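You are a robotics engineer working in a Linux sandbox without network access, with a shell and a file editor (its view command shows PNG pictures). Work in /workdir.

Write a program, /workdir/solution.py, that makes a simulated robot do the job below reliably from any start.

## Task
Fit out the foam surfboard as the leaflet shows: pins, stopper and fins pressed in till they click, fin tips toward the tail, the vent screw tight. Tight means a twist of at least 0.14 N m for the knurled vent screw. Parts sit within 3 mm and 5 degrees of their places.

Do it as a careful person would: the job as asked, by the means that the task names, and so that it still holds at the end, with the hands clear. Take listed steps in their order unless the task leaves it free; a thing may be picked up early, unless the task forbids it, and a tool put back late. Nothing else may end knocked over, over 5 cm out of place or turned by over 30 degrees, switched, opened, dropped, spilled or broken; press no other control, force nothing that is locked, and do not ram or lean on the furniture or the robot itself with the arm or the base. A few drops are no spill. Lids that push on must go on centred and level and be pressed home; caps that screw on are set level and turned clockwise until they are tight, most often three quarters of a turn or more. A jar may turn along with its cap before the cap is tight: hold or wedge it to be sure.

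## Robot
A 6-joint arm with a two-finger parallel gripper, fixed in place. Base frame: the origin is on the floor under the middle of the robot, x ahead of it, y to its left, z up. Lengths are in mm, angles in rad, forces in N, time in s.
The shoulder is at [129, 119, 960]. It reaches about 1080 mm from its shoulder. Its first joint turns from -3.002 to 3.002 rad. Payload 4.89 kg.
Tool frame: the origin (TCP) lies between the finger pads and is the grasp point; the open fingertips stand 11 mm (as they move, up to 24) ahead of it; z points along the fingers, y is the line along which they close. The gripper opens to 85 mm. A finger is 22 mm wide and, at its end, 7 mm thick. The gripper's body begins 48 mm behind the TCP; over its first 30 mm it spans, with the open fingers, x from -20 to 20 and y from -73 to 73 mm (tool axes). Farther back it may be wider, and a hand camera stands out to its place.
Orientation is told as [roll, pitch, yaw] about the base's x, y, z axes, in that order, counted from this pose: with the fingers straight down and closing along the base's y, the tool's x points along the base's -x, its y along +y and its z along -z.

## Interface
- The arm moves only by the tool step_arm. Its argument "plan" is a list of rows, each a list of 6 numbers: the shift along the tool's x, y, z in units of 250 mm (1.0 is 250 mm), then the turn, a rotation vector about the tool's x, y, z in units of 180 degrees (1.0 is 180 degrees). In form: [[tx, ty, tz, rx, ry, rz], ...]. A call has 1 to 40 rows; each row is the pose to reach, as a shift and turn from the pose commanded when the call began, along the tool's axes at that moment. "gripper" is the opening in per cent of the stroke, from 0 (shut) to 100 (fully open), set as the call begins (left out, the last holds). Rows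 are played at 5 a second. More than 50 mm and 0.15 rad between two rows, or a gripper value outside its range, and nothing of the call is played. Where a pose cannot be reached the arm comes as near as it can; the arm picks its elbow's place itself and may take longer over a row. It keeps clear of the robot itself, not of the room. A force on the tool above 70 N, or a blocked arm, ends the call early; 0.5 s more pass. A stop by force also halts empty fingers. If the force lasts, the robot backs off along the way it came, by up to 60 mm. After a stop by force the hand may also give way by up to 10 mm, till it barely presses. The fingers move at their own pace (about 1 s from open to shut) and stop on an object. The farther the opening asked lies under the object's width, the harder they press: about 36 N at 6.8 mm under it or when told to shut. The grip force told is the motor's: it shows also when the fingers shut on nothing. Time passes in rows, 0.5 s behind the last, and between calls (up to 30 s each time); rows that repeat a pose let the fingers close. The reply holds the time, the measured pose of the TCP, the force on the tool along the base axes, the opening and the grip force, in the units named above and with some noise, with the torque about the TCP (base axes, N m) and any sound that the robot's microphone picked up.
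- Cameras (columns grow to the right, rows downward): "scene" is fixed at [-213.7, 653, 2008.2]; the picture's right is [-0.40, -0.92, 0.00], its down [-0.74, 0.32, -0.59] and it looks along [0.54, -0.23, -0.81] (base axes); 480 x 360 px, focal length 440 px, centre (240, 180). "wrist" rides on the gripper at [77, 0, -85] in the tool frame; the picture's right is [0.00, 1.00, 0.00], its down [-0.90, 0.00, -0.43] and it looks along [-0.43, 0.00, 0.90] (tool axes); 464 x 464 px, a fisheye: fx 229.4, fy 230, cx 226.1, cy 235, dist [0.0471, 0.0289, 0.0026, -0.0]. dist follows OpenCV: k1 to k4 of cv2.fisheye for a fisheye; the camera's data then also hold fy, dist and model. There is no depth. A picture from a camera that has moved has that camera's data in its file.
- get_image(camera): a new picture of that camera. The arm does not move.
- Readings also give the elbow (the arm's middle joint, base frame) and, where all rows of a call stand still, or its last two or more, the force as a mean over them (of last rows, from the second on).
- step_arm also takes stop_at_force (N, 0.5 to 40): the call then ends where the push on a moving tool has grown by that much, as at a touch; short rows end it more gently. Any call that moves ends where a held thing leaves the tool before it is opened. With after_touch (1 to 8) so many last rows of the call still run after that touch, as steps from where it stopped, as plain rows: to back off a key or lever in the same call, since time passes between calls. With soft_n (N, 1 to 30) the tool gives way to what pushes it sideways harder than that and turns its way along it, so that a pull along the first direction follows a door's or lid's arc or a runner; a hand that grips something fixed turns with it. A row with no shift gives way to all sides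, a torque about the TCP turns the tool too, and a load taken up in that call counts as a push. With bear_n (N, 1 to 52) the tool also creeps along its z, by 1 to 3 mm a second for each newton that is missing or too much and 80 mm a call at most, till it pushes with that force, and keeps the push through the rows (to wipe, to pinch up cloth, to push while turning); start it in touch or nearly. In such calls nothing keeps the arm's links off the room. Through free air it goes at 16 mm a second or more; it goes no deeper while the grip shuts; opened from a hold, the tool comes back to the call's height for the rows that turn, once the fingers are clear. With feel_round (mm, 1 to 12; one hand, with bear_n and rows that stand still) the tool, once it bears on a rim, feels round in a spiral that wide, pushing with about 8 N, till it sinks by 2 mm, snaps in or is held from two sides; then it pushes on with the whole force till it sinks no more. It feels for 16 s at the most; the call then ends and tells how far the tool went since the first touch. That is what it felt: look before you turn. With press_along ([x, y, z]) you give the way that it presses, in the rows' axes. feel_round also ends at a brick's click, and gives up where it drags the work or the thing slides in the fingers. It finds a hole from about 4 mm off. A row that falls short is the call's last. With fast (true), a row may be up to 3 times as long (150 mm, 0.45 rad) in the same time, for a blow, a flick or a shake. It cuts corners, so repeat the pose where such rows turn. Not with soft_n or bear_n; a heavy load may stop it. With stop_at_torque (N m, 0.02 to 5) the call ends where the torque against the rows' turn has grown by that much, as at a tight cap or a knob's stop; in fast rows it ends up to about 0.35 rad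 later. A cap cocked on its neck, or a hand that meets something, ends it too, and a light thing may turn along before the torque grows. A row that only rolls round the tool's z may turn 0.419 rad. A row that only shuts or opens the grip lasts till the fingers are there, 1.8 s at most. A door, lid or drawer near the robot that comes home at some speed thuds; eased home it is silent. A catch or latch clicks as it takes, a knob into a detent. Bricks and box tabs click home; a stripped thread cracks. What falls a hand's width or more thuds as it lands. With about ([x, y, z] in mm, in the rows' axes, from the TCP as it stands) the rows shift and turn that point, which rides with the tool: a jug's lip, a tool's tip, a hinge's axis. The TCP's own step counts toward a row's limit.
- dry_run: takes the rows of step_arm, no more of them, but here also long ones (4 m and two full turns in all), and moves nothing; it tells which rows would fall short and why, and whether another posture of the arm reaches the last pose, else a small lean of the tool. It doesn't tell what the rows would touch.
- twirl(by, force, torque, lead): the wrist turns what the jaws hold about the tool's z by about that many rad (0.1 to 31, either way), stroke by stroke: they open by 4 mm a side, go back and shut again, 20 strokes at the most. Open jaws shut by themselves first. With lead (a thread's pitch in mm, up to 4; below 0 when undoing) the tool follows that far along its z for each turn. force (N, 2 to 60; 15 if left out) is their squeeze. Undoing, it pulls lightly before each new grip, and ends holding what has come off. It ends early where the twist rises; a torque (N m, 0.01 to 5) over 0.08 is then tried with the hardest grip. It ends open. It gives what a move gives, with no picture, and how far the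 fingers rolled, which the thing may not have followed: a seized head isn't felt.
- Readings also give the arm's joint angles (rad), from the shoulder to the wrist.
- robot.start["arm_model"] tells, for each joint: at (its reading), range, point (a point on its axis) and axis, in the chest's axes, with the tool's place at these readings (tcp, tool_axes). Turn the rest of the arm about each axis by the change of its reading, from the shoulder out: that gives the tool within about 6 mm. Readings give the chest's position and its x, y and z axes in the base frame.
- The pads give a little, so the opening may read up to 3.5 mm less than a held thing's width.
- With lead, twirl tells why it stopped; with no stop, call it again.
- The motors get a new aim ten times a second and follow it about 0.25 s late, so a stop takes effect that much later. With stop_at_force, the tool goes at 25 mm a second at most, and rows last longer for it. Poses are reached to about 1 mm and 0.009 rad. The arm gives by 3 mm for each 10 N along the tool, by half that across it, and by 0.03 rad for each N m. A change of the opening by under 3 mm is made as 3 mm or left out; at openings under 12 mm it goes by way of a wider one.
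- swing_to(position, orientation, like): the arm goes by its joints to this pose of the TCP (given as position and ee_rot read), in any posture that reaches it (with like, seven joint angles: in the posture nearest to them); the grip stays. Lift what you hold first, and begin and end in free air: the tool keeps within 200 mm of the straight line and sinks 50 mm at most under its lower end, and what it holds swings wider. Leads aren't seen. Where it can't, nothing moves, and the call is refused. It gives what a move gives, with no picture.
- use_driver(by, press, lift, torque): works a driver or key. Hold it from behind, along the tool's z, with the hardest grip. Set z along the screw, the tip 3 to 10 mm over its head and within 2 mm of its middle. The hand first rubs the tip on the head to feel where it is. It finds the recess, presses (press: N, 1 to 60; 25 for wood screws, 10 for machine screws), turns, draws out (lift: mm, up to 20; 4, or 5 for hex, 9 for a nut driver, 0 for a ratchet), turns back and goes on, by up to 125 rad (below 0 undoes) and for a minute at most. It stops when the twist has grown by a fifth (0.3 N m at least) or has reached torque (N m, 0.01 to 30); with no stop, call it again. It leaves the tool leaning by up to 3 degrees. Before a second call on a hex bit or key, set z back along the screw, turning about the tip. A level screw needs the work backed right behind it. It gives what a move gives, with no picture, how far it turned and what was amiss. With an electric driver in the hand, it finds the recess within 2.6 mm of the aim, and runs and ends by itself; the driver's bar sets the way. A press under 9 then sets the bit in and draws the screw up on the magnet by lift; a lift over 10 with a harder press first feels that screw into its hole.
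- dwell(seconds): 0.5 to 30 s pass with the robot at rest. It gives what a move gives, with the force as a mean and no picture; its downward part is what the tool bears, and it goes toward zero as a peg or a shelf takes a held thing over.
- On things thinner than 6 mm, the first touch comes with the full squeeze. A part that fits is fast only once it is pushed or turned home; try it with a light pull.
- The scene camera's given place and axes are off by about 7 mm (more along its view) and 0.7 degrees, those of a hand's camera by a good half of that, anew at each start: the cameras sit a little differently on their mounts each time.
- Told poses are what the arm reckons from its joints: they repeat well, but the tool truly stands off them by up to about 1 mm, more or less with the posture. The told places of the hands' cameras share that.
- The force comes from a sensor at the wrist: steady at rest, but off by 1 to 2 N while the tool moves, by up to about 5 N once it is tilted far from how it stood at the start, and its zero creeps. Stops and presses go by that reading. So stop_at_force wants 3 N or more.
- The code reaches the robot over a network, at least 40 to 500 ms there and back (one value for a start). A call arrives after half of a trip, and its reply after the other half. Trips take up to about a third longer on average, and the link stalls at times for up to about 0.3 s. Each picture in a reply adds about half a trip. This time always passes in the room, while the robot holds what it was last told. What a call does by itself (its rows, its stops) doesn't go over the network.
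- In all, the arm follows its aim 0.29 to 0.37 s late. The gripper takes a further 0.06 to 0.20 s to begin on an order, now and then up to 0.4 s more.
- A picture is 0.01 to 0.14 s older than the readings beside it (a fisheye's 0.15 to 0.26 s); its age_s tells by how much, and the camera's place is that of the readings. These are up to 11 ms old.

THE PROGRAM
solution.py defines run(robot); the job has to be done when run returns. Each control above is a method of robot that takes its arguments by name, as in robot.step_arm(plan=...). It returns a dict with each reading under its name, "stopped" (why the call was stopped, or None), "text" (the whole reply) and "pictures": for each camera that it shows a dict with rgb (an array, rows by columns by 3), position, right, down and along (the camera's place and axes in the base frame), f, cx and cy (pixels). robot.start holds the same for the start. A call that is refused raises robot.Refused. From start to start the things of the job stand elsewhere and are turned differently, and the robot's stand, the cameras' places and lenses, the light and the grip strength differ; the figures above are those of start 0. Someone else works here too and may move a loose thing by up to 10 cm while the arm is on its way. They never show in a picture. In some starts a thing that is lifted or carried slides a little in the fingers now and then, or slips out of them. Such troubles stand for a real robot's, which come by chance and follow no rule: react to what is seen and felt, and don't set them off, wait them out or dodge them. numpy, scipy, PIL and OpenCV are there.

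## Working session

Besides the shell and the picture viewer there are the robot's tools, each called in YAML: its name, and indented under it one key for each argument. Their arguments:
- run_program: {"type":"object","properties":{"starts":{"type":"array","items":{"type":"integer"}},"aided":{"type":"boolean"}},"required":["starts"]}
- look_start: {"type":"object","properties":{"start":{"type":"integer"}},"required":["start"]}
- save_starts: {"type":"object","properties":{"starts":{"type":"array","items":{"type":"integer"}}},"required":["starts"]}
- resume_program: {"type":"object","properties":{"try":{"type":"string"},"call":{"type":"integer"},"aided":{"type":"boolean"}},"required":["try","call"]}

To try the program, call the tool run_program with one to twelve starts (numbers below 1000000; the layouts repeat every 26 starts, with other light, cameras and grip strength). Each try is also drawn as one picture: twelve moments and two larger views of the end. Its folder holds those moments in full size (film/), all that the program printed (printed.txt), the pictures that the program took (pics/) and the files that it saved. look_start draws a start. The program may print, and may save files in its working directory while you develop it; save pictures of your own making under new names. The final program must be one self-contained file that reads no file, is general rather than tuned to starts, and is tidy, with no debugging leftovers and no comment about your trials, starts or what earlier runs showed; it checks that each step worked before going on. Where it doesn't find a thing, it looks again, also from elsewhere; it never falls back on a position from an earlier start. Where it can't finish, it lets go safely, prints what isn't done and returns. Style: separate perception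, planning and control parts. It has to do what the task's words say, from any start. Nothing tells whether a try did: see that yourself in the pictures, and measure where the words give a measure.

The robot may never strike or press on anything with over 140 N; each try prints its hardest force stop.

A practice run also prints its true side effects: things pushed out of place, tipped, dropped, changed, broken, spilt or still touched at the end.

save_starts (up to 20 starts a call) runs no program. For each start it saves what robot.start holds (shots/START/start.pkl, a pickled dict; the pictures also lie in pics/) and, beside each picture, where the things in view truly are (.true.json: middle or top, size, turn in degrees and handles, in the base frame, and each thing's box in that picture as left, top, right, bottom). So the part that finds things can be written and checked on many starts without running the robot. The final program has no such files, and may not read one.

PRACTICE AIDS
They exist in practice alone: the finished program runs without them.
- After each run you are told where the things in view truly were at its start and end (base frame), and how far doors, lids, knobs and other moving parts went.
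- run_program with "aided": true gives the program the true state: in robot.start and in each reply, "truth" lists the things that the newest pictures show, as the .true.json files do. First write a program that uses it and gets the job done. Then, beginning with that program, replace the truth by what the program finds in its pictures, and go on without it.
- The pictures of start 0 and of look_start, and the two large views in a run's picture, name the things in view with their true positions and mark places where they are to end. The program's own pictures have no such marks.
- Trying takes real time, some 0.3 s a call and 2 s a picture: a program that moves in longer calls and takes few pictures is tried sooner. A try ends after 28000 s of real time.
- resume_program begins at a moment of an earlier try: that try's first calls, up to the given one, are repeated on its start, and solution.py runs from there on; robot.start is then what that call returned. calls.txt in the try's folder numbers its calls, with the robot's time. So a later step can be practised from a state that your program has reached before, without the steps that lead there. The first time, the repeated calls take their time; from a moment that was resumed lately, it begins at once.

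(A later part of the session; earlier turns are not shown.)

run_program:
  starts: [430,431,432,433,434,435,436,437,438,439,440,441]

```text
start 430: the program ran to its end; ended at 1 s after 1 calls; force stops 0; side effects: none; picture: runs/061_start430/film.png
truly, at the start (base frame, mm): fin box middle [582.0, -474.0, 752.0], turned -147.0 degrees; fin box middle [576.0, -345.0, 752.0], turned -145.0 degrees; fin box middle [658.0, -259.0, 752.0], turned -117.0 degrees; push pin middle [174.0, -733.0, 765.0], turned -135.0 degrees; push pin middle [132.0, -775.0, 765.0], turned -135.0 degrees; push pin middle [209.0, -768.0, 765.0], turned -135.0 degrees; push pin middle [167.0, -810.0, 765.0], turned -135.0 degrees; push pin middle [245.0, -803.0, 765.0], turned -135.0 degrees; push pin middle [202.0, -846.0, 765.0], turned -135.0 degrees; knurled vent screw middle [284.0, -842.0, 769.0], turned -135.0 degrees; leash stopper middle [241.0, -885.0, 768.0], turned -135.0 degrees; centre fin middle [757.0, -404.0, 810.0], turned -135.0 degrees; side fin middle [715.0, -446.0, 805.0], turned -135.0 degrees; side fin middle [673.0, -488.0, 805.0], turned -135.0 degrees
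truly, at the end (base frame, mm): fin box middle [582.0, -474.0, 752.0], turned -147.0 degrees; fin box middle [576.0, -345.0, 752.0], turned -145.0 degrees; fin box middle [658.0, -259.0, 752.0], turned -117.0 degrees; push pin middle [174.0, -733.0, 765.0], turned -135.0 degrees; push pin middle [132.0, -775.0, 765.0], turned -135.0 degrees; push pin middle [209.0, -768.0, 765.0], turned -135.0 degrees; push pin middle [167.0, -810.0, 765.0], turned -135.0 degrees; push pin middle [245.0, -803.0, 765.0], turned -135.0 degrees; push pin middle [202.0, -846.0, 765.0], turned -135.0 degrees; knurled vent screw middle [284.0, -842.0, 769.0], turned -135.0 degrees; leash stopper middle [241.0, -885.0, 768.0], turned -135.0 degrees; centre fin middle [757.0, -404.0, 810.0], turned -135.0 degrees; side fin middle [715.0, -446.0, 805.0], turned -135.0 degrees; side fin middle [673.0, -488.0, 805.0], turned -135.0 degrees
Stopped: the arm was stopped on its way (None)
Not done: centre fin box, left fin box, right fin box, centre rear pin, centre front pin, left rear pin, left front pin, right rear pin, right front pin, vent screw, leash stopper, right fin, left fin, centre fin

start 431: the program ran to its end; ended at 1174 s after 691 calls; force stops 0; side effects: none; picture: runs/061_start431/film.png
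truly, at the start (base frame, mm): fin box middle [648.0, 58.0, 752.0], turned -87.0 degrees; fin box middle [646.0, 141.0, 752.0], turned -95.0 degrees; fin box middle [643.0, 268.0, 752.0], turned -94.0 degrees; push pin middle [641.0, -395.0, 765.0], turned -90.0 degrees; push pin middle [641.0, -455.0, 765.0], turned -90.0 degrees; push pin middle [691.0, -395.0, 765.0], turned -90.0 degrees; push pin middle [691.0, -455.0, 765.0], turned -90.0 degrees; push pin middle [741.0, -395.0, 765.0], turned -90.0 degrees; push pin middle [741.0, -455.0, 765.0], turned -90.0 degrees; knurled vent screw middle [796.0, -395.0, 769.0], turned -90.0 degrees; leash stopper middle [796.0, -455.0, 768.0], turned -90.0 degrees; centre fin middle [821.0, 250.0, 810.0], turned -90.0 degrees; side fin middle [821.0, 190.0, 805.0], turned -90.0 degrees; side fin middle [821.0, 130.0, 805.0], turned -90.0 degrees
truly, at the end (base frame, mm): fin box middle [811.0, -252.0, 826.0], turned -90.0 degrees; fin box middle [691.0, -130.0, 826.0], turned -90.0 degrees; fin box middle [811.0, -8.0, 826.0], turned -90.0 degrees; push pin middle [627.0, -130.0, 835.0], turned -90.0 degrees; push pin middle [875.0, -252.0, 835.0], turned -90.0 degrees; push pin middle [747.0, -8.0, 835.0], turned -91.0 degrees; push pin middle [747.0, -252.0, 835.0], turned -90.0 degrees; push pin middle [755.0, -130.0, 835.0], turned -90.0 degrees; push pin middle [875.0, -8.0, 835.0], turned -110.0 degrees; knurled vent screw middle [846.0, -130.0, 831.0], turned -164.0 degrees; leash stopper middle [651.0, -210.0, 830.0], turned -90.0 degrees; centre fin middle [681.0, -130.0, 886.0], turned -90.0 degrees; side fin middle [801.0, -8.0, 881.0], turned -90.0 degrees; side fin middle [801.0, -252.0, 881.0],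 turned -90.0 degrees
vent screw: the part slipped out of the fingers
vent screw: the vent screw is not where it was
The board is fitted out.

start 432: the program ran to its end; ended at 965 s after 550 calls; force stops 0; side effects: none; picture: runs/061_start432/film.png
truly, at the start (base frame, mm): fin box middle [380.0, 552.0, 752.0], turned -51.0 degrees; fin box middle [334.0, 605.0, 752.0], turned -43.0 degrees; fin box middle [281.0, 644.0, 752.0], turned -50.0 degrees; push pin middle [732.0, 174.0, 765.0], turned -45.0 degrees; push pin middle [775.0, 132.0, 765.0], turned -45.0 degrees; push pin middle [768.0, 210.0, 765.0], turned -45.0 degrees; push pin middle [810.0, 167.0, 765.0], turned -45.0 degrees; push pin middle [803.0, 245.0, 765.0], turned -45.0 degrees; push pin middle [846.0, 203.0, 765.0], turned -45.0 degrees; knurled vent screw middle [842.0, 284.0, 769.0], turned -45.0 degrees; leash stopper middle [884.0, 241.0, 768.0], turned -45.0 degrees; centre fin middle [403.0, 757.0, 810.0], turned -45.0 degrees; side fin middle [446.0, 715.0, 805.0], turned -45.0 degrees; side fin middle [488.0, 673.0, 805.0], turned -45.0 degrees
truly, at the end (base frame, mm): fin box middle [580.0, 397.0, 826.0], turned -45.0 degrees; fin box middle [579.0, 568.0, 826.0], turned -45.0 degrees; fin box middle [751.0, 396.0, 826.0], turned -45.0 degrees; push pin middle [535.0, 352.0, 835.0], turned -45.0 degrees; push pin middle [797.0, 441.0, 835.0], turned -45.0 degrees; push pin middle [534.0, 523.0, 835.0], turned -45.0 degrees; push pin middle [706.0, 350.0, 835.0], turned -45.0 degrees; push pin middle [626.0, 442.0, 835.0], turned -45.0 degrees; push pin middle [624.0, 613.0, 835.0], turned -45.0 degrees; knurled vent screw middle [690.0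, 507.0, 831.0], turned -44.0 degrees; leash stopper middle [609.0, 312.0, 830.0], turned -45.0 degrees; centre fin middle [573.0, 390.0, 886.0], turned -45.0 degrees; side fin middle [572.0, 561.0, 881.0], turned -45.0 degrees; side fin middle [744.0, 388.0, 881.0], turned -45.0 degrees
The board is fitted out.

start 433: the program ran to its end; ended at 1158 s after 579 calls; force stops 0; side effects: none; picture: runs/061_start433/film.png
truly, at the start (base frame, mm): fin box middle [515.0, -32.0, 752.0], turned -90.0 degrees; fin box middle [440.0, 70.0, 752.0], turned -90.0 degrees; fin box middle [455.0, 151.0, 752.0], turned -69.0 degrees; push pin middle [441.0, -495.0, 765.0], turned -90.0 degrees; push pin middle [441.0, -555.0, 765.0], turned -90.0 degrees; push pin middle [491.0, -495.0, 765.0], turned -90.0 degrees; push pin middle [491.0, -555.0, 765.0], turned -90.0 degrees; push pin middle [541.0, -495.0, 765.0], turned -90.0 degrees; push pin middle [541.0, -555.0, 765.0], turned -90.0 degrees; knurled vent screw middle [596.0, -495.0, 769.0], turned -90.0 degrees; leash stopper middle [596.0, -555.0, 768.0], turned -90.0 degrees; centre fin middle [621.0, 150.0, 810.0], turned -90.0 degrees; side fin middle [621.0, 90.0, 805.0], turned -90.0 degrees; side fin middle [621.0, 30.0, 805.0], turned -90.0 degrees
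truly, at the end (base frame, mm): fin box middle [611.0, -352.0, 826.0], turned -90.0 degrees; fin box middle [491.0, -230.0, 826.0], turned -90.0 degrees; fin box middle [611.0, -108.0, 826.0], turned -90.0 degrees; push pin middle [427.0, -230.0, 835.0], turned -90.0 degrees; push pin middle [675.0, -352.0, 835.0], turned -91.0 degrees; push pin middle [547.0, -108.0, 835.0], turned -90.0 degrees; push pin middle [547.0, -352.0, 835.0], turned -90.0 degrees; push pin middle [555.0, -230.0, 835.0], turned -90.0 degrees; push pin middle [675.0, -108.0, 835.0], turned -74.0 degrees; knurled vent screw middle [646.0, -230.0, 831.0], turned -87.0 degrees; leash stopper middle [451.0, -310.0, 830.0], turned -90.0 degrees; centre fin middle [481.0, -230.0, 886.0], turned -90.0 degrees; side fin middle [601.0, -108.0, 881.0], turned -90.0 degrees; side fin middle [601.0, -352.0, 881.0], turned -90.0 degrees
The board is fitted out.

start 434: the program ran to its end; ended at 930 s after 570 calls; force stops 0; side effects: none; picture: runs/061_start434/film.png
truly, at the start (base frame, mm): fin box middle [425.0, 511.0, 752.0], turned -39.0 degrees; fin box middle [318.0, 590.0, 752.0], turned -43.0 degrees; fin box middle [264.0, 675.0, 752.0], turned -54.0 degrees; push pin middle [733.0, 174.0, 765.0], turned -45.0 degrees; push pin middle [775.0, 132.0, 765.0], turned -45.0 degrees; push pin middle [768.0, 209.0, 765.0], turned -45.0 degrees; push pin middle [810.0, 167.0, 765.0], turned -45.0 degrees; push pin middle [803.0, 245.0, 765.0], turned -45.0 degrees; push pin middle [846.0, 202.0, 765.0], turned -45.0 degrees; knurled vent screw middle [842.0, 284.0, 769.0], turned -45.0 degrees; leash stopper middle [885.0, 241.0, 768.0], turned -45.0 degrees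; centre fin middle [404.0, 757.0, 810.0], turned -45.0 degrees; side fin middle [446.0, 715.0, 805.0], turned -45.0 degrees; side fin middle [489.0, 672.0, 805.0], turned -45.0 degrees
truly, at the end (base frame, mm): fin box middle [752.0, 395.0, 826.0], turned -45.0 degrees; fin box middle [581.0, 397.0, 826.0], turned -45.0 degrees; fin box middle [579.0, 568.0, 826.0], turned -45.0 degrees; push pin middle [535.0, 351.0, 835.0], turned -45.0 degrees; push pin middle [797.0, 441.0, 835.0], turned -45.0 degrees; push pin middle [534.0, 523.0, 835.0], turned -45.0 degrees; push pin middle [706.0, 350.0, 835.0], turned -46.0 degrees; push pin middle [626.0, 442.0, 835.0], turned -45.0 degrees; push pin middle [624.0, 613.0, 835.0], turned -45.0 degrees; knurled vent screw middle [690.0, 506.0, 831.0], turned -44.0 degrees; leash stopper middle [609.0, 312.0, 830.0], turned -45.0 degrees; centre fin middle [573.0, 390.0, 886.0], turned -45.0 degrees; side fin middle [572.0, 561.0, 881.0], turned -45.0 degrees; side fin middle [745.0, 388.0, 881.0], turned -45.0 degrees
The board is fitted out.

start 435: the program ran to its end; ended at 1062 s after 572 calls; force stops 0; side effects: none; picture: runs/061_start435/film.png
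truly, at the start (base frame, mm): fin box middle [717.0, 72.0, 752.0], turned -101.0 degrees; fin box middle [667.0, 141.0, 752.0], turned -93.0 degrees; fin box middle [645.0, 243.0, 752.0], turned -91.0 degrees; push pin middle [641.0, -395.0, 765.0], turned -90.0 degrees; push pin middle [641.0, -455.0, 765.0], turned -90.0 degrees; push pin middle [691.0, -395.0, 765.0], turned -90.0 degrees; push pin middle [691.0, -455.0, 765.0], turned -90.0 degrees; push pin middle [741.0, -395.0, 765.0], turned -90.0 degrees; push pin middle [741.0, -455.0, 765.0], turned -90.0 degrees; knurled vent screw middle [796.0, -395.0, 769.0], turned -90.0 degrees; leash stopper middle [796.0, -455.0, 768.0], turned -90.0 degrees; centre fin middle [821.0, 250.0, 810.0], turned -90.0 degrees; side fin middle [821.0, 190.0, 805.0], turned -90.0 degrees; side fin middle [821.0, 130.0, 805.0], turned -90.0 degrees
truly, at the end (base frame, mm): fin box middle [811.0, -252.0, 826.0], turned -90.0 degrees; fin box middle [691.0, -130.0, 826.0], turned -90.0 degrees; fin box middle [811.0, -8.0, 826.0], turned -90.0 degrees; push pin middle [627.0, -130.0, 835.0], turned -90.0 degrees; push pin middle [875.0, -252.0, 835.0], turned -90.0 degrees; push pin middle [747.0, -8.0, 835.0], turned -90.0 degrees; push pin middle [747.0, -252.0, 835.0], turned -90.0 degrees; push pin middle [755.0, -130.0, 835.0], turned -90.0 degrees; push pin middle [875.0, -8.0, 835.0], turned -90.0 degrees; knurled vent screw middle [846.0, -130.0, 831.0], turned -90.0 degrees; leash stopper middle [651.0, -210.0, 830.0], turned -90.0 degrees; centre fin middle [681.0, -130.0, 886.0], turned -90.0 degrees; side fin middle [801.0, -8.0, 881.0], turned -90.0 degrees; side fin middle [801.0, -252.0, 881.0],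 turned -90.0 degrees
The board is fitted out.

start 436: the program ran to its end; ended at 990 s after 548 calls; force stops 0; side effects: none; picture: runs/061_start436/film.png
truly, at the start (base frame, mm): fin box middle [398.0, 519.0, 752.0], turned -51.0 degrees; fin box middle [343.0, 596.0, 752.0], turned -54.0 degrees; fin box middle [283.0, 651.0, 752.0], turned -52.0 degrees; push pin middle [733.0, 174.0, 765.0], turned -45.0 degrees; push pin middle [775.0, 132.0, 765.0], turned -45.0 degrees; push pin middle [768.0, 209.0, 765.0], turned -45.0 degrees; push pin middle [810.0, 167.0, 765.0], turned -45.0 degrees; push pin middle [803.0, 245.0, 765.0], turned -45.0 degrees; push pin middle [846.0, 202.0, 765.0], turned -45.0 degrees; knurled vent screw middle [842.0, 284.0, 769.0], turned -45.0 degrees; leash stopper middle [885.0, 241.0, 768.0], turned -45.0 degrees; centre fin middle [404.0, 757.0, 810.0], turned -45.0 degrees; side fin middle [446.0, 715.0, 805.0], turned -45.0 degrees; side fin middle [489.0, 672.0, 805.0], turned -45.0 degrees
truly, at the end (base frame, mm): fin box middle [580.0, 397.0, 826.0], turned -45.0 degrees; fin box middle [580.0, 568.0, 826.0], turned -45.0 degrees; fin box middle [752.0, 395.0, 826.0], turned -45.0 degrees; push pin middle [535.0, 351.0, 835.0], turned -45.0 degrees; push pin middle [797.0, 441.0, 835.0], turned -33.0 degrees; push pin middle [534.0, 523.0, 835.0], turned -45.0 degrees; push pin middle [706.0, 350.0, 835.0], turned -45.0 degrees; push pin middle [626.0, 442.0, 835.0], turned -45.0 degrees; push pin middle [624.0, 613.0, 835.0], turned -45.0 degrees; knurled vent screw middle [690.0, 506.0, 831.0], turned -42.0 degrees; leash stopper middle [609.0, 312.0, 830.0], turned -45.0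 degrees; centre fin middle [574.0, 390.0, 886.0], turned -44.0 degrees; side fin middle [572.0, 561.0, 881.0], turned -45.0 degrees; side fin middle [745.0, 388.0, 881.0], turned -45.0 degrees
The board is fitted out.

start 437: the program ran to its end; ended at 911 s after 548 calls; force stops 0; side effects: none; picture: runs/061_start437/film.png
truly, at the start (base frame, mm): fin box middle [382.0, 524.0, 752.0], turned -46.0 degrees; fin box middle [337.0, 590.0, 752.0], turned -35.0 degrees; fin box middle [281.0, 641.0, 752.0], turned -44.0 degrees; push pin middle [732.0, 174.0, 765.0], turned -45.0 degrees; push pin middle [775.0, 132.0, 765.0], turned -45.0 degrees; push pin middle [768.0, 210.0, 765.0], turned -45.0 degrees; push pin middle [810.0, 167.0, 765.0], turned -45.0 degrees; push pin middle [803.0, 245.0, 765.0], turned -45.0 degrees; push pin middle [846.0, 203.0, 765.0], turned -45.0 degrees; knurled vent screw middle [842.0, 284.0, 769.0], turned -45.0 degrees; leash stopper middle [884.0, 241.0, 768.0], turned -45.0 degrees; centre fin middle [403.0, 757.0, 810.0], turned -45.0 degrees; side fin middle [446.0, 715.0, 805.0], turned -45.0 degrees; side fin middle [488.0, 673.0, 805.0], turned -45.0 degrees
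truly, at the end (base frame, mm): fin box middle [581.0, 397.0, 826.0], turned -45.0 degrees; fin box middle [579.0, 568.0, 826.0], turned -45.0 degrees; fin box middle [752.0, 395.0, 826.0], turned -45.0 degrees; push pin middle [535.0, 352.0, 835.0], turned -45.0 degrees; push pin middle [797.0, 441.0, 835.0], turned -45.0 degrees; push pin middle [534.0, 523.0, 835.0], turned -45.0 degrees; push pin middle [706.0, 350.0, 835.0], turned -45.0 degrees; push pin middle [626.0, 442.0, 835.0], turned -45.0 degrees; push pin middle [624.0, 613.0, 835.0], turned -45.0 degrees; knurled vent screw middle [690.0, 507.0, 831.0], turned -42.0 degrees; leash stopper middle [609.0, 312.0, 830.0], turned -45.0 degrees; centre fin middle [573.0, 390.0, 886.0], turned -45.0 degrees; side fin middle [572.0, 561.0, 881.0], turned -45.0 degrees; side fin middle [744.0, 388.0, 881.0], turned -45.0 degrees
The board is fitted out.

start 438: the program ran to its end; ended at 906 s after 551 calls; force stops 0; side effects: none; picture: runs/061_start438/film.png
truly, at the start (base frame, mm): fin box middle [378.0, 530.0, 752.0], turned -43.0 degrees; fin box middle [333.0, 572.0, 752.0], turned -46.0 degrees; fin box middle [265.0, 647.0, 752.0], turned -61.0 degrees; push pin middle [732.0, 174.0, 765.0], turned -45.0 degrees; push pin middle [775.0, 132.0, 765.0], turned -45.0 degrees; push pin middle [768.0, 210.0, 765.0], turned -45.0 degrees; push pin middle [810.0, 167.0, 765.0], turned -45.0 degrees; push pin middle [803.0, 245.0, 765.0], turned -45.0 degrees; push pin middle [846.0, 203.0, 765.0], turned -45.0 degrees; knurled vent screw middle [842.0, 284.0, 769.0], turned -45.0 degrees; leash stopper middle [884.0, 241.0, 768.0], turned -45.0 degrees; centre fin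 middle [403.0, 757.0, 810.0], turned -45.0 degrees; side fin middle [446.0, 715.0, 805.0], turned -45.0 degrees; side fin middle [488.0, 673.0, 805.0], turned -45.0 degrees
truly, at the end (base frame, mm): fin box middle [581.0, 397.0, 826.0], turned -45.0 degrees; fin box middle [579.0, 568.0, 826.0], turned -45.0 degrees; fin box middle [751.0, 396.0, 826.0], turned -45.0 degrees; push pin middle [535.0, 352.0, 835.0], turned -45.0 degrees; push pin middle [797.0, 441.0, 835.0], turned -44.0 degrees; push pin middle [534.0, 523.0, 835.0], turned -46.0 degrees; push pin middle [706.0, 350.0, 835.0], turned -45.0 degrees; push pin middle [626.0, 442.0, 835.0], turned -45.0 degrees; push pin middle [624.0, 613.0, 835.0], turned -45.0 degrees; knurled vent screw middle [690.0, 507.0, 831.0], turned -44.0 degrees; leash stopper middle [609.0, 312.0, 830.0], turned -45.0 degrees; centre fin middle [573.0, 390.0, 886.0], turned -45.0 degrees; side fin middle [572.0, 561.0, 881.0], turned -45.0 degrees; side fin middle [744.0, 388.0, 881.0], turned -45.0 degrees
The board is fitted out.

start 439: the program ran to its end; ended at 1108 s after 583 calls; force stops 0; side effects: none; picture: runs/061_start439/film.png
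truly, at the start (base frame, mm): fin box middle [410.0, 520.0, 752.0], turned -40.0 degrees; fin box middle [369.0, 575.0, 752.0], turned -47.0 degrees; fin box middle [265.0, 663.0, 752.0], turned -54.0 degrees; push pin middle [732.0, 174.0, 765.0], turned -45.0 degrees; push pin middle [775.0, 132.0, 765.0], turned -45.0 degrees; push pin middle [768.0, 210.0, 765.0], turned -45.0 degrees; push pin middle [810.0, 167.0, 765.0], turned -45.0 degrees; push pin middle [803.0, 245.0, 765.0], turned -45.0 degrees; push pin middle [846.0, 203.0, 765.0], turned -45.0 degrees; knurled vent screw middle [842.0, 284.0, 769.0], turned -45.0 degrees; leash stopper middle [884.0, 241.0, 768.0], turned -45.0 degrees; centre fin middle [403.0, 757.0, 810.0], turned -45.0 degrees; side fin middle [446.0, 715.0, 805.0], turned -45.0 degrees; side fin middle [488.0, 673.0, 805.0], turned -45.0 degrees
truly, at the end (base frame, mm): fin box middle [752.0, 395.0, 826.0], turned -45.0 degrees; fin box middle [580.0, 397.0, 826.0], turned -45.0 degrees; fin box middle [579.0, 568.0, 826.0], turned -45.0 degrees; push pin middle [535.0, 352.0, 835.0], turned -45.0 degrees; push pin middle [797.0, 441.0, 835.0], turned -45.0 degrees; push pin middle [534.0, 523.0, 835.0], turned -45.0 degrees; push pin middle [706.0, 350.0, 835.0], turned -45.0 degrees; push pin middle [626.0, 442.0, 835.0], turned -45.0 degrees; push pin middle [624.0, 613.0, 835.0], turned -45.0 degrees; knurled vent screw middle [690.0, 507.0, 831.0], turned -44.0 degrees; leash stopper middle [770.0, 321.0, 752.0], turned -63.0 degrees; centre fin middle [403.0, 757.0, 810.0], turned -45.0 degrees; side fin middle [446.0, 715.0, 805.0], turned -45.0 degrees; side fin middle [488.0, 673.0, 805.0], turned -45.0 degrees
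leash stopper: the part slipped out of the fingers
Stopped: not found: leash stopper
Not done: leash stopper, right fin, left fin, centre fin

start 440: the program ran to its end; ended at 997 s after 572 calls; force stops 0; side effects: none; picture: runs/061_start440/film.png
truly, at the start (base frame, mm): fin box middle [418.0, 534.0, 752.0], turned -53.0 degrees; fin box middle [332.0, 594.0, 752.0], turned -39.0 degrees; fin box middle [267.0, 665.0, 752.0], turned -43.0 degrees; push pin middle [732.0, 174.0, 765.0], turned -45.0 degrees; push pin middle [775.0, 132.0, 765.0], turned -45.0 degrees; push pin middle [768.0, 210.0, 765.0], turned -45.0 degrees; push pin middle [810.0, 167.0, 765.0], turned -45.0 degrees; push pin middle [803.0, 245.0, 765.0], turned -45.0 degrees; push pin middle [846.0, 203.0, 765.0], turned -45.0 degrees; knurled vent screw middle [842.0, 284.0, 769.0], turned -45.0 degrees; leash stopper middle [884.0, 241.0, 768.0], turned -45.0 degrees; centre fin middle [403.0, 757.0, 810.0], turned -45.0 degrees; side fin middle [446.0, 715.0, 805.0], turned -45.0 degrees; side fin middle [488.0, 673.0, 805.0], turned -45.0 degrees
truly, at the end (base frame, mm): fin box middle [751.0, 395.0, 826.0], turned -45.0 degrees; fin box middle [580.0, 397.0, 826.0], turned -45.0 degrees; fin box middle [579.0, 568.0, 826.0], turned -45.0 degrees; push pin middle [535.0, 352.0, 835.0], turned -45.0 degrees; push pin middle [797.0, 441.0, 835.0], turned -45.0 degrees; push pin middle [534.0, 523.0, 835.0], turned -45.0 degrees; push pin middle [706.0, 350.0, 835.0], turned -45.0 degrees; push pin middle [626.0, 442.0, 835.0], turned -45.0 degrees; push pin middle [624.0, 613.0, 835.0], turned -45.0 degrees; knurled vent screw middle [690.0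, 507.0, 831.0], turned -42.0 degrees; leash stopper middle [609.0, 312.0, 830.0], turned -45.0 degrees; centre fin middle [573.0, 390.0, 886.0], turned -45.0 degrees; side fin middle [572.0, 561.0, 881.0], turned -45.0 degrees; side fin middle [744.0, 389.0, 881.0], turned -45.0 degrees
The board is fitted out.

start 441: the program ran to its end; ended at 708 s after 453 calls; force stops 0; side effects: none; picture: runs/061_start441/film.png
truly, at the start (base frame, mm): fin box middle [472.0, 565.0, 752.0], turned -48.0 degrees; fin box middle [345.0, 577.0, 752.0], turned -43.0 degrees; fin box middle [253.0, 666.0, 752.0], turned -54.0 degrees; push pin middle [733.0, 174.0, 765.0], turned -45.0 degrees; push pin middle [775.0, 132.0, 765.0], turned -45.0 degrees; push pin middle [768.0, 209.0, 765.0], turned -45.0 degrees; push pin middle [810.0, 167.0, 765.0], turned -45.0 degrees; push pin middle [803.0, 245.0, 765.0], turned -45.0 degrees; push pin middle [846.0, 202.0, 765.0], turned -45.0 degrees; knurled vent screw middle [842.0, 284.0, 769.0], turned -45.0 degrees; leash stopper middle [885.0, 241.0, 768.0], turned -45.0 degrees; centre fin middle [404.0, 757.0, 810.0], turned -45.0 degrees; side fin middle [446.0, 715.0, 805.0], turned -45.0 degrees; side fin middle [489.0, 672.0, 805.0], turned -45.0 degrees
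truly, at the end (base frame, mm): fin box middle [751.0, 395.0, 826.0], turned -45.0 degrees; fin box middle [581.0, 396.0, 826.0], turned -45.0 degrees; fin box middle [579.0, 568.0, 826.0], turned -45.0 degrees; push pin middle [535.0, 351.0, 835.0], turned -46.0 degrees; push pin middle [823.0, 400.0, 749.0], turned 180.0 degrees; push pin middle [534.0, 523.0, 835.0], turned -45.0 degrees; push pin middle [706.0, 350.0, 835.0], turned -45.0 degrees; push pin middle [626.0, 442.0, 835.0], turned -45.0 degrees; push pin middle [624.0, 613.0, 835.0], turned -45.0 degrees; knurled vent screw middle [842.0, 284.0, 769.0], turned -45.0 degrees; leash stopper middle [885.0, 241.0, 768.0], turned -45.0 degrees; centre fin middle [404.0, 757.0, 810.0], turned -45.0 degrees; side fin middle [446.0, 715.0, 805.0], turned -45.0 degrees; side fin middle [489.0, 672.0, 805.0], turned -45.0 degrees; leaflet middle [1164.0, 343.0, 873.0], turned -28.0 degrees
centre fin box: the fin box was moved
right front pin: the part slipped out of the fingers
Stopped: the pin lies where the fingers cannot take it
Not done: right front pin, vent screw, leash stopper, right fin, left fin, centre fin
```

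```bash
cd /workdir; ls src; wc -l src/*.py; cat runs/061_start430/printed.txt; cat runs/061_start430/log.txt | head -30; cat runs/061_start430/calls.txt
```

```text
1_geometry.py
2_models.py
3_views.py
4_board.py
5_parts.py
6_planning.py
7_control.py
8_job.py
  174 src/1_geometry.py
  234 src/2_models.py
  123 src/3_views.py
  139 src/4_board.py
  241 src/5_parts.py
  464 src/6_planning.py
  367 src/7_control.py
  230 src/8_job.py
 1972 total
Stopped: the arm was stopped on its way (None)
Not done: centre fin box, left fin box, right fin box, centre rear pin, centre front pin, left rear pin, left front pin, right rear pin, right front pin, vent screw, leash stopper, right fin, left fin, centre fin
 #1 step_arm 15  t 1.1 p [-130.9 -741.9 1063.6] F [-0.3, 0.0, -0.1] T [-0.02, -0.06, 0.0] w 85.3 out of reach, approached as far as the arm can: row 2 (row 2: the arm would meet the robot's body; short by 14.0 mm and 0.087 rad)
1 1.1 s step_arm
```

```bash
cd /workdir; cat src/1_geometry.py src/2_models.py src/3_views.py
```

```text
"""Fit out a foam surfboard as its leaflet shows.

The order is: three fin boxes, six pins, the vent screw, the leash stopper,
two side fins, the centre fin. Everything is found with the wrist camera.

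Lengths are in mm, angles in rad and poses are 4 x 4 matrices. Once the board
is found, all poses are in the board's frame: the origin lies on the deck in
the middle of the centre pocket, x points to the nose and z up.
"""
import itertools
import math
from collections import Counter
from contextlib import suppress
from copy import copy
from dataclasses import dataclass, replace
from functools import cached_property, lru_cache

import cv2
import numpy as np
from scipy import ndimage
from scipy.optimize import least_squares, minimize
from scipy.spatial import ConvexHull
from scipy.spatial.transform import Rotation

# =============================================================================
# Geometry
# =============================================================================

X, Y, Z = np.eye(3)
DOWN = np.diag([-1.0, 1.0, -1.0])


def unit(vectors):
    return vectors / (np.linalg.norm(vectors, axis=-1, keepdims=True) + 1e-12)


def turn(vector):
    return Rotation.from_rotvec(vector).as_matrix()


def turn_vector(rotation):
    return Rotation.from_matrix(rotation).as_rotvec()


def wrap(angle):
    return (angle + math.pi) % (2 * math.pi) - math.pi


def pose(position=(0, 0, 0), rotation=np.eye(3)):
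    matrix = np.eye(4)
    matrix[:3, :3], matrix[:3, 3] = rotation, position
    return matrix


def inverse(frame):
    return pose(-frame[:3, 3] @ frame[:3, :3], frame[:3, :3].T)


def place(frame, points):
    return points @ frame[:3, :3].T + frame[:3, 3]


def shifted(frame, shift):
    return pose(frame[:3, 3] + shift, frame[:3, :3])


def nudged(frame, change):
    """The frame after a shift and a turn along its own axes."""
    return frame @ pose(change[:3], turn(change[3:]))


def distance(first, second):
    return float(np.linalg.norm(first[:3, 3] - second[:3, 3]))


def lean(frame):
    """The angle between a frame's z and the vertical."""
    return math.acos(np.clip(frame[2, 2], -1, 1))


def heading(frame):
    return math.atan2(frame[1, 0] - frame[0, 1], frame[0, 0] + frame[1, 1])


def swing(start, end):
    """The smallest rotation that takes one direction into another."""
    axis = np.cross(start, end)
    return turn(unit(axis) * math.atan2(np.linalg.norm(axis), start @ end))


class Solid:
    """A convex body, known by its corners and by the planes of its faces."""

    def __init__(self, corners, planes=None):
        self.corners = np.asarray(corners, float)
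        if planes is None:
            planes = np.unique(ConvexHull(self.corners).equations.round(5), axis=0)
        self.planes = planes

    def placed(self, frame):
        return Solid(place(frame, self.corners), self.planes @ inverse(frame))

    @cached_property
    def bounds(self):
        return self.corners.min(axis=0), self.corners.max(axis=0)

    def gap(self, points):
        """How far points lie outside it, at the least; negative inside."""
        return (points @ self.planes[:, :3].T + self.planes[:, 3]).max(axis=-1)

    def entry(self, eye, rays, margin=0.0):
        """Where rays from an eye enter it, in ray lengths; infinite for a miss."""
        height = self.planes[:, :3] @ eye + self.planes[:, 3] - margin
        slope = rays @ self.planes[:, :3].T
        slope = np.where(np.abs(slope) < 1e-9, 1e-9, slope)
        crossing = -height / slope
        enter = np.where(slope < 0, crossing, 0).max(axis=-1)
        leave = np.where(slope > 0, crossing, np.inf).min(axis=-1)
        return np.where(enter < leave, enter, np.inf)

    def outline(self, eye, spacing):
        """Points on its silhouette, `spacing` rad apart, and the way out at each."""
        rays = self.corners - eye
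        axis = unit(unit(rays).mean(axis=0))
        flat = rays @ swing(Z, axis)[:, :2] / np.maximum(rays @ axis, 1e-3)[:, None]
        ring = rays[cv2.convexHull(flat.astype(np.float32), returnPoints=False).ravel()]
        sides = np.roll(ring, -1, axis=0) - ring
        spans = np.linalg.norm(np.roll(unit(ring), -1, axis=0) - unit(ring), axis=1)
        ends = np.cumsum(spans)
        count = max(8, int(ends[-1] / spacing))
        marks = (np.arange(count) + 0.5) * ends[-1] / count
        index = np.searchsorted(ends, marks)
        share = 1 - (ends[index] - marks) / spans[index]
        points = ring[index] + sides[index] * share[:, None]
        return points + eye, unit(np.cross(sides[index], points))


def block(low, high):
    return Solid(list(itertools.product(*zip(low, high))))


def prism(outline, bottom, top):
    return Solid([(x, y, z) for x, y in outline for z in (bottom, top)])


def lathe(profile, sides=24):
    """A round body about z from its (radius, height) pairs."""
    angles = np.arange(sides) * 2 * math.pi / sides
    return Solid([(r * math.cos(a), r * math.sin(a), z) for r, z in profile for a in angles])


def lattice(low, high, step):
    """Evenly spaced points that fill a box, as an array of x by y by z by 3."""
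    axes = [np.linspace(a, b, max(1, round((b - a) / step) + 1)) for a, b in zip(low, high)]
    return np.stack(np.meshgrid(*axes, indexing="ij"), axis=-1)


def gap_to(solids, points):
    return np.min([solid.gap(points) for solid in solids], axis=0)


def skin(solids, step):
    """Points that cover the faces of some solids, about `step` apart."""
    points = []
    for solid in solids:
        for a, b, c in solid.corners[ConvexHull(solid.corners).simplices]:
            count = math.ceil(2 * max(np.linalg.norm(side) for side in (b - a, c - a, c - b)) / step)
            points += [a + (i * (b - a) + j * (c - a)) / count
                       for i in range(count + 1) for j in range(count + 1 - i)]
    points = np.array(points)
    _, kept = np.unique(np.rint(points / step), axis=0, return_index=True)
    return np.vstack([points[kept]] + [solid.corners for solid in solids])


# =============================================================================
# Models: the hand, the parts and the board
# =============================================================================

CAMERA = np.array([77.0, 0.0, -85.0])
FULL_OPENING = 85.0
FLANGE = 8.0
DEEPEST_HOLDER = 20.0


def fingertip(opening):
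    """How far the fingertips stand ahead of the TCP: the fingers swing on links."""
    return math.sqrt(57.5 ** 2 - (opening / 2 - 5.7) ** 2) - 33


def hand_solids(opening):
    """The fingers, their links and the gripper's body, in the tool's frame."""
    y, z = opening / 2, fingertip(opening)
    knuckle = 61 + 8 * math.sin(opening / FULL_OPENING * math.pi / 2)
    back = -68 - opening / 4
    links = [
        (11.0, [(y, z), (y + 7, z), (y + 14, z - 38), (y, z - 38)]),
        (11.0, [(y + 6, z - 36), (y + 14, z - 36), (y + 33, z - 48), (y + 33, z - 57), (y + 6, z - 52)]),
        (19.5, [(y + 5, z - 46), (y + 18, z - 44), (19, -88), (4, -84)]),
        (12.0, [(y + 33, z - 48), (y + 20, z - 50), (30, -98), (knuckle, back - 12), (knuckle + 4, back)]),
    ]
    solids = [Solid([(x, side * a, b) for x in (-half, half) for a, b in shape])
              for half, shape in links for side in (-1, 1)]
    palm = [(x, a, -54) for x in (-20, 20) for a in (-22, 22)]
    body = lathe([(39, -72), (39, -150)], sides=12)
    boss = block((-53.5, -12, -124), (-30, 12, -76))
    return solids + [boss, Solid(np.vstack([palm, body.corners]))]


@lru_cache(maxsize=None)
def hand_balls(opening):
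    """The hand with its camera and mounting as balls: their centres and radii."""
    points = skin(hand_solids(opening), 8)
    balls = [(*CAMERA + (4, 0, -9), 27), (55, 0, -112, 18), (0, -30, -136, 19), (0, 30, -136, 19),
             (-35, 0, -152, 19), (0, 0, -165, 46), (0, 0, -200, 48)]
    balls = np.vstack([np.column_stack([points, np.zeros(len(points))]), balls])
    return balls[:, :3], balls[:, 3]


@dataclass(frozen=True)
class Grip:
    """Where the pads can meet a part: the point between them and the line along which they close."""
    point: tuple
    axis: tuple
    width: float
    cost: float = 0.0
    loose: bool = False     # the part may swing round as the pads close
    thin: bool = False      # sharp edges, which hold only with the fingers square to the part's face


@dataclass(frozen=True, eq=False)
class Kind:
    """A sort of part. Its origin is the middle of the face that it is seated on."""
    name: str
    form: str       # "box", "plug" (a round head on a shank) or "fin"
    colour: str
    solids: tuple
    height: float   # above its origin
    depth: float    # below its origin
    tips: float     # the height of the fingertips when it is held for fitting
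    grips: tuple    # the one for fitting first
    rests: tuple    # the tilts that it can lie at, as rotation vectors; upright first
    lays: tuple     # the tilts and heights to let it go at on the deck; the most upright first
    symmetry: int   # how many turns about its z leave it as it was

    @property
    def width(self):
        return self.grips[0].width

    @cached_property
    def corners(self):
        return np.vstack([solid.corners for solid in self.solids])

    @cached_property
    def skin(self):
        return skin(self.solids, 6)

    def alike(self, frame):
        """All the poses that look like this one."""
        return [frame @ pose(rotation=turn(Z * 2 * math.pi * k / self.symmetry)) for k in range(self.symmetry)]


def box_kind():
    outline = [(a * x, b * y) for x, y in ((78, 8), (69, 17)) for a in (-1, 1) for b in (-1, 1)]
    solids = (prism(outline, 0, FLANGE), block((-50, -11, -16), (50, 11, 0)))
    grips = [Grip((x, 0, 4), (0, 1, 0), 34, abs(x) / 100) for x in (0, -20, 20, -40, 40, -58, 58)]
    grips += [Grip((x, 0, -12), (0, 1, 0), 22, 0.5 + abs(x) / 100) for x in (0, -35, 35)]
    grips += [Grip((x, 8, -4), (0, 0, 1), 24, 0.5 + abs(x) / 100) for x in (0, -35, 35)]
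    grips += [Grip((x, 10, 4), (0, 0, 1), FLANGE, 1.0) for x in (-65, 65)]
    return Kind("fin box", "box", "black", solids, height=FLANGE, depth=16, tips=-4, grips=tuple(grips),
                rests=(0 * X, 1.22 * X, -1.22 * X, math.pi * X), symmetry=2,
                lays=((0 * X, 1), (0.35 * X, 0), (0.48 * X, 0), (1.22 * X, 1), (0.8 * Y, 1), (1.1 * Y, 1),
                      (math.pi * X, 1)))


def plug_kind(name, colour, head, height, shank, depth):
    solids = (lathe([(head / 2, 0), (head / 2, height - 1), (head / 2 - 1, height)]),
              lathe([(shank / 2, 0), (shank / 2, 2 - depth), (shank / 2 - 1.2, -depth)], sides=12))
    leaning = math.atan2(depth, (head - shank) / 2 + 1.2)
    grips = [Grip((0, 0, height / 2), (0, 1, 0), head)]
    for angle in np.array([4, 3, -3, 1, -1, 2, -2]) * math.pi / 8:
        axis = np.array([0, math.cos(angle), math.sin(angle)])
        spread = np.vstack([solid.corners for solid in solids[:1 + (abs(angle) > 1)]]) @ axis
        middle = (spread.max() + spread.min()) / 2 / axis[2]
        grips.append(Grip((0, 0, middle), tuple(axis), np.ptp(spread), len(grips) / 5, loose=True))
    return Kind(name, "plug", colour, solids, height, depth, tips=1.5, grips=tuple(grips),
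                rests=(0 * Y, leaning * Y, math.pi / 2 * Y, math.pi * Y), symmetry=24,
                lays=((math.pi / 2 * Y, 1), (math.pi * Y, 1)))


def fin_kind(name, colour, height):
    """A swept blade on a tab; each section is (share of the height, rear edge, front edge)."""
    sections = [(0, -46.4, 49), (0.17, -40.5, 42.4), (0.32, -39.3, 33), (0.48, -41.9, 22.2),
                (0.67, -50.4, 4.2), (0.82, -61.3, -17.7), (0.94, -69, -42.2), (0.995, -66.5, -57.5)]

    def blade(first, last):
        return Solid([(x, side * y, share * height)
                      for share, rear, front in sections[first:last + 1] for side in (-1, 1)
                      for x, y in ((rear, 0.6), ((rear + 2 * front) / 3, 3.5 - share), (front, 1.2))])

    solids = [blade(*span) for span in ((0, 1), (1, 2), (2, 3), (3, 4), (4, 7))]
    solids.append(block((-38.5, -3.2, -15), (38.5, 3.2, 0)))
    grips = [Grip((0, 0, 48), (0, 1, 0), 7)]
    for (low, rear, _), (high, _, front) in (sections[3:5], sections[2:4]):
        span = np.array([front - rear, 0, (high - low) * height])
        middle = (rear, 0, low * height) + span / 2
        grips.append(Grip(tuple(middle), tuple(unit(span)), np.linalg.norm(span) + 7, 0.5, thin=True))
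    tipped = [angle * Y for angle in (0.25, -0.25, 0.55, -0.55, -0.85)]
    return Kind(name, "fin", colour, tuple(solids), height, depth=15, tips=32, grips=tuple(grips),
                rests=(0 * X, math.pi / 2 * X, -math.pi / 2 * X, *tipped), symmetry=1,
                lays=((math.pi / 2 * X, 2),))


BOX = box_kind()
PIN = plug_kind("pin", "red", 18, 13, 6, 20)
VENT = plug_kind("vent screw", "brass", 27.5, 14, 10, 12)
STOPPER = plug_kind("leash stopper", "green", 30, 14, 12, 14)
SIDE_FIN = fin_kind("side fin", "teal", 100)
CENTRE_FIN = fin_kind("centre fin", "orange", 110)

POCKETS = {"centre": (0, 0), "left": (120, 122), "right": (120, -122)}
HOLES = {f"{name} {end}": (x + offset, y) for name, (x, y) in POCKETS.items()
         for end, offset in (("rear", -64), ("front", 64))}
VENT_RING, LEASH_RING = (155, 0), (-40, -80)
LEASH_RING_SHADE = 0.54     # its brightness in green light, as a share of the deck's
OPENINGS = [*POCKETS.values(), *HOLES.values(), VENT_RING, LEASH_RING]
CIRCLES = [(*hole, 3.5) for hole in HOLES.values()] + [(*VENT_RING, 16), (*LEASH_RING, 17)]
FLAT_SPOTS = [(235, 0), (235, 70), (235, -70), (60, 62), (60, -62), (-45, 70)]
DECK = [(-105, 100), (-93, 117), (-50, 135), (0, 151), (50, 166), (100, 178), (150, 188),
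        (200, 196), (250, 202), (380, 211), (700, 211)]
BOARD = Solid([(x - (bulge if x < 0 else 0), side * (y + bulge), z) for x, y in DECK
               for side in (-1, 1) for bulge, z in ((8, 0), (8, -32), (-6, -60))])


@dataclass(eq=False)
class Part:
    kind: Kind
    pose: np.ndarray
    held: bool = False
    home: np.ndarray = None     # where it stood in its holder

    @property
    def stands(self):
        """Whether it is about upright; a fin may also be tipped fore or aft in a slot."""
        if self.kind.form == "fin":
            return abs(self.pose[2, 1]) < 0.36 and lean(self.pose) < 1.2
        return lean(self.pose) < 0.36

    @property
    def may_be_sunk(self):
        """Whether what lies below its origin may be hidden in a holder."""
        return not self.held and self.stands

    @property
    def position(self):
        return self.pose[:3, 3]

    @property
    def middle(self):
        return place(self.pose, Z * self.kind.height / 2)

    @property
    def bottom(self):
        return place(self.pose, self.kind.corners)[:, 2].min()

    @property
    def draught(self):
        """How far it may reach down into a holder; that is more when it stands aslant."""
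        return self.position[2] - self.bottom if self.stands else self.kind.depth

    @property
    def exposed(self):
        """Points of its skin that cannot lie in a holder."""
        points = place(self.pose, self.kind.skin)
        above = (self.kind.skin[:, 2] >= 0) & (points[:, 2] > self.bottom + min(self.draught - 1, DEEPEST_HOLDER))
        return points[above] if self.may_be_sunk else points

    @property
    def solids(self):
        return [solid.placed(self.pose) for solid in self.kind.solids]


@dataclass(eq=False)
class Seat:
    name: str
    kind: Kind
    pose: np.ndarray
    part: Part = None   # set once the part is fast

    def holds(self, part):
        """Whether a part stands in this seat's opening, however deep."""
        x, y, z = part.position - self.pose[:3, 3]
        aligned = any(abs(wrap(heading(frame))) < 0.15 for frame in part.kind.alike(part.pose))
        return (part.kind is self.kind and aligned and lean(part.pose) < (0.04 if self.kind.form == "fin" else 0.15)
                and math.hypot(x, y) < 3 and -4 < z < self.kind.depth - 4)


def leaflet():
    """The places to be filled, in the order of the leaflet's steps."""
    def seat(name, kind, spot, height):
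        return Seat(name, kind, pose((*spot, height)))

    return ([seat(f"{name} fin box", BOX, spot, 0) for name, spot in POCKETS.items()]
            + [seat(f"{name} pin", PIN, spot, FLANGE) for name, spot in HOLES.items()]
            + [seat("vent screw", VENT, VENT_RING, 0), seat("leash stopper", STOPPER, LEASH_RING, 0)]
            + [seat(f"{name} fin", SIDE_FIN, POCKETS[name], FLANGE) for name in ("right", "left")]
            + [seat("centre fin", CENTRE_FIN, POCKETS["centre"], FLANGE)])


# =============================================================================
# Perception: pictures
# =============================================================================

FAR = 5000.0


def ramp(values, zero, one):
    return np.clip((values - zero) / (one - zero), 0, 1)


class Camera:
    """The wrist camera's lens, and what is learnt about its mount and its colours."""

    def __init__(self, picture):
        self.focal = np.array([picture["f"], picture.get("fy", picture["f"])])
        self.centre = np.array([picture["cx"], picture["cy"]])
        self.distortion = np.r_[np.asarray(picture["dist"], float)[::-1], 1.0]
        self.size = np.array(picture["rgb"].shape[1::-1])
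        self.mount = np.eye(4)
        self.white = np.full(3, 220, np.float32)

    def pixels(self, rays):
        radius = np.hypot(rays[..., 0], rays[..., 1]) + 1e-9
        angle = np.arctan2(radius, rays[..., 2])
        scale = angle * np.polyval(self.distortion, angle ** 2) / radius
        return rays[..., :2] * scale[..., None] * self.focal + self.centre

    def rays(self, pixels):
        flat = (pixels - self.centre) / self.focal
        radius = np.linalg.norm(flat, axis=-1, keepdims=True)
        angles = np.linspace(0, 1.5, 600)
        angle = np.interp(radius, angles * np.polyval(self.distortion, angles ** 2), angles)
        return np.concatenate([unit(flat) * np.sin(angle), np.cos(angle)], axis=-1)

    def covers(self, pixels):
        """Whether pixels lie in the picture and inside the fisheye's circle."""
        inside = ((pixels >= 3) & (pixels <= self.size - 4)).all(axis=-1)
        return inside & (np.linalg.norm(pixels - self.centre, axis=-1) < 0.55 * self.size[0])


class View:
    """One picture with the poses of the camera and the tool that took it."""

    def __init__(self, camera, picture, frame, tool, opening):
        self.camera, self.tool, self.opening = camera, tool, opening
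        self.rgb = picture["rgb"].astype(np.float32)
        axes = np.column_stack([picture["right"], picture["down"], picture["along"]])
        self.told = inverse(frame) @ pose(picture["position"], Rotation.from_matrix(axes).as_matrix())
        self.pose = self.told @ camera.mount
        self.maps = {}

    @property
    def eye(self):
        return self.pose[:3, 3]

    def project(self, points):
        return self.camera.pixels((points - self.eye) @ self.pose[:3, :3])

    def rays(self, pixels):
        return self.camera.rays(pixels) @ self.pose[:3, :3].T

    @cached_property
    def hand(self):
        return [solid.placed(self.tool) for solid in hand_solids(self.opening)]

    def depths(self, solids=()):
        """For each pixel, how far the view is free of the hand and of these solids."""
        width, height = self.camera.size
        pixels = lattice((1.5, 1.5), (width - 2.5, height - 2.5), 4).transpose(1, 0, 2)
        rays = self.rays(pixels)
        depth = np.where(self.camera.covers(pixels), FAR, 0)
        for solid, margin in [(s, 2.0) for s in self.hand] + [(s, 0.0) for s in solids]:
            depth = np.minimum(depth, solid.entry(self.eye, rays, margin))
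        return cv2.resize(depth.astype(np.float32), (width, height), interpolation=cv2.INTER_NEAREST)

    @cached_property
    def clear(self):
        """1 where the picture shows the room, 0 where it shows the hand or nothing."""
        return (self.depths() == FAR).astype(np.float32)

    def sees(self, pixels):
        return sample(self.clear, pixels) > 0.9

    def likeness(self, colour):
        if colour not in self.maps:
            white, smooth = self.camera.white, cv2.GaussianBlur(self.rgb, (0, 0), 0.7)
            likeness = colour_likeness(np.minimum(smooth / white, 255 / white.max()), colour)
            if colour in ("green", "teal"):
                likeness *= ramp(smooth[..., 0], 235, 215)  # wood takes on these hues where its red is burnt out
            self.maps[colour] = likeness.astype(np.float32)
        return self.maps[colour]


def sample(image, pixels):
    """The image's values at any array of pixel positions."""
    flat = pixels.reshape(-1, 2)
    count = len(flat)
    rows = np.zeros((count // 512 + 1, 512, 2), np.float32)
    rows.reshape(-1, 2)[:count] = flat
    values = cv2.remap(image, rows, None, cv2.INTER_LINEAR)
    return values.reshape(-1, *image.shape[2:])[:count].reshape(pixels.shape[:-1] + image.shape[2:])


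def colour_likeness(rgb, colour):
    """From 0 to 1: how much each pixel looks like a part's colour; the deck is (1, 1, 1)."""
    red, green, blue = np.moveaxis(np.log(rgb + 0.035), -1, 0)
    warm, yellow = red - green, green - blue
    if colour == "red":
        return ramp(warm - yellow, 0.15, 0.4) * ramp(warm, 0.25, 0.45)
    if colour == "brass":
        return (ramp(yellow - 1.5 * warm, 0.15, 0.35) * ramp(warm, -0.15, -0.03)
                * ramp(warm - 0.3 * yellow, 0.28, 0.15))
    if colour == "orange":
        return (ramp(warm - 0.33 * np.minimum(yellow, 0.8), 0.17, 0.28)
                * ramp(warm - yellow, 0.6, 0.35))
    if colour == "green":
        return ramp(warm, -0.03, -0.15) * ramp(yellow, 0.08, 0.22)
    if colour == "teal":
        return ramp(warm - 0.6 * yellow, -0.03, -0.14) * ramp(yellow, 0.42, 0.3) * ramp(yellow, -0.24, -0.14)
    return ramp(rgb.max(axis=-1), 0.62, 0.48) * ramp(warm + yellow, 0.38, 0.2) * ramp(warm, -0.25, -0.12)
```

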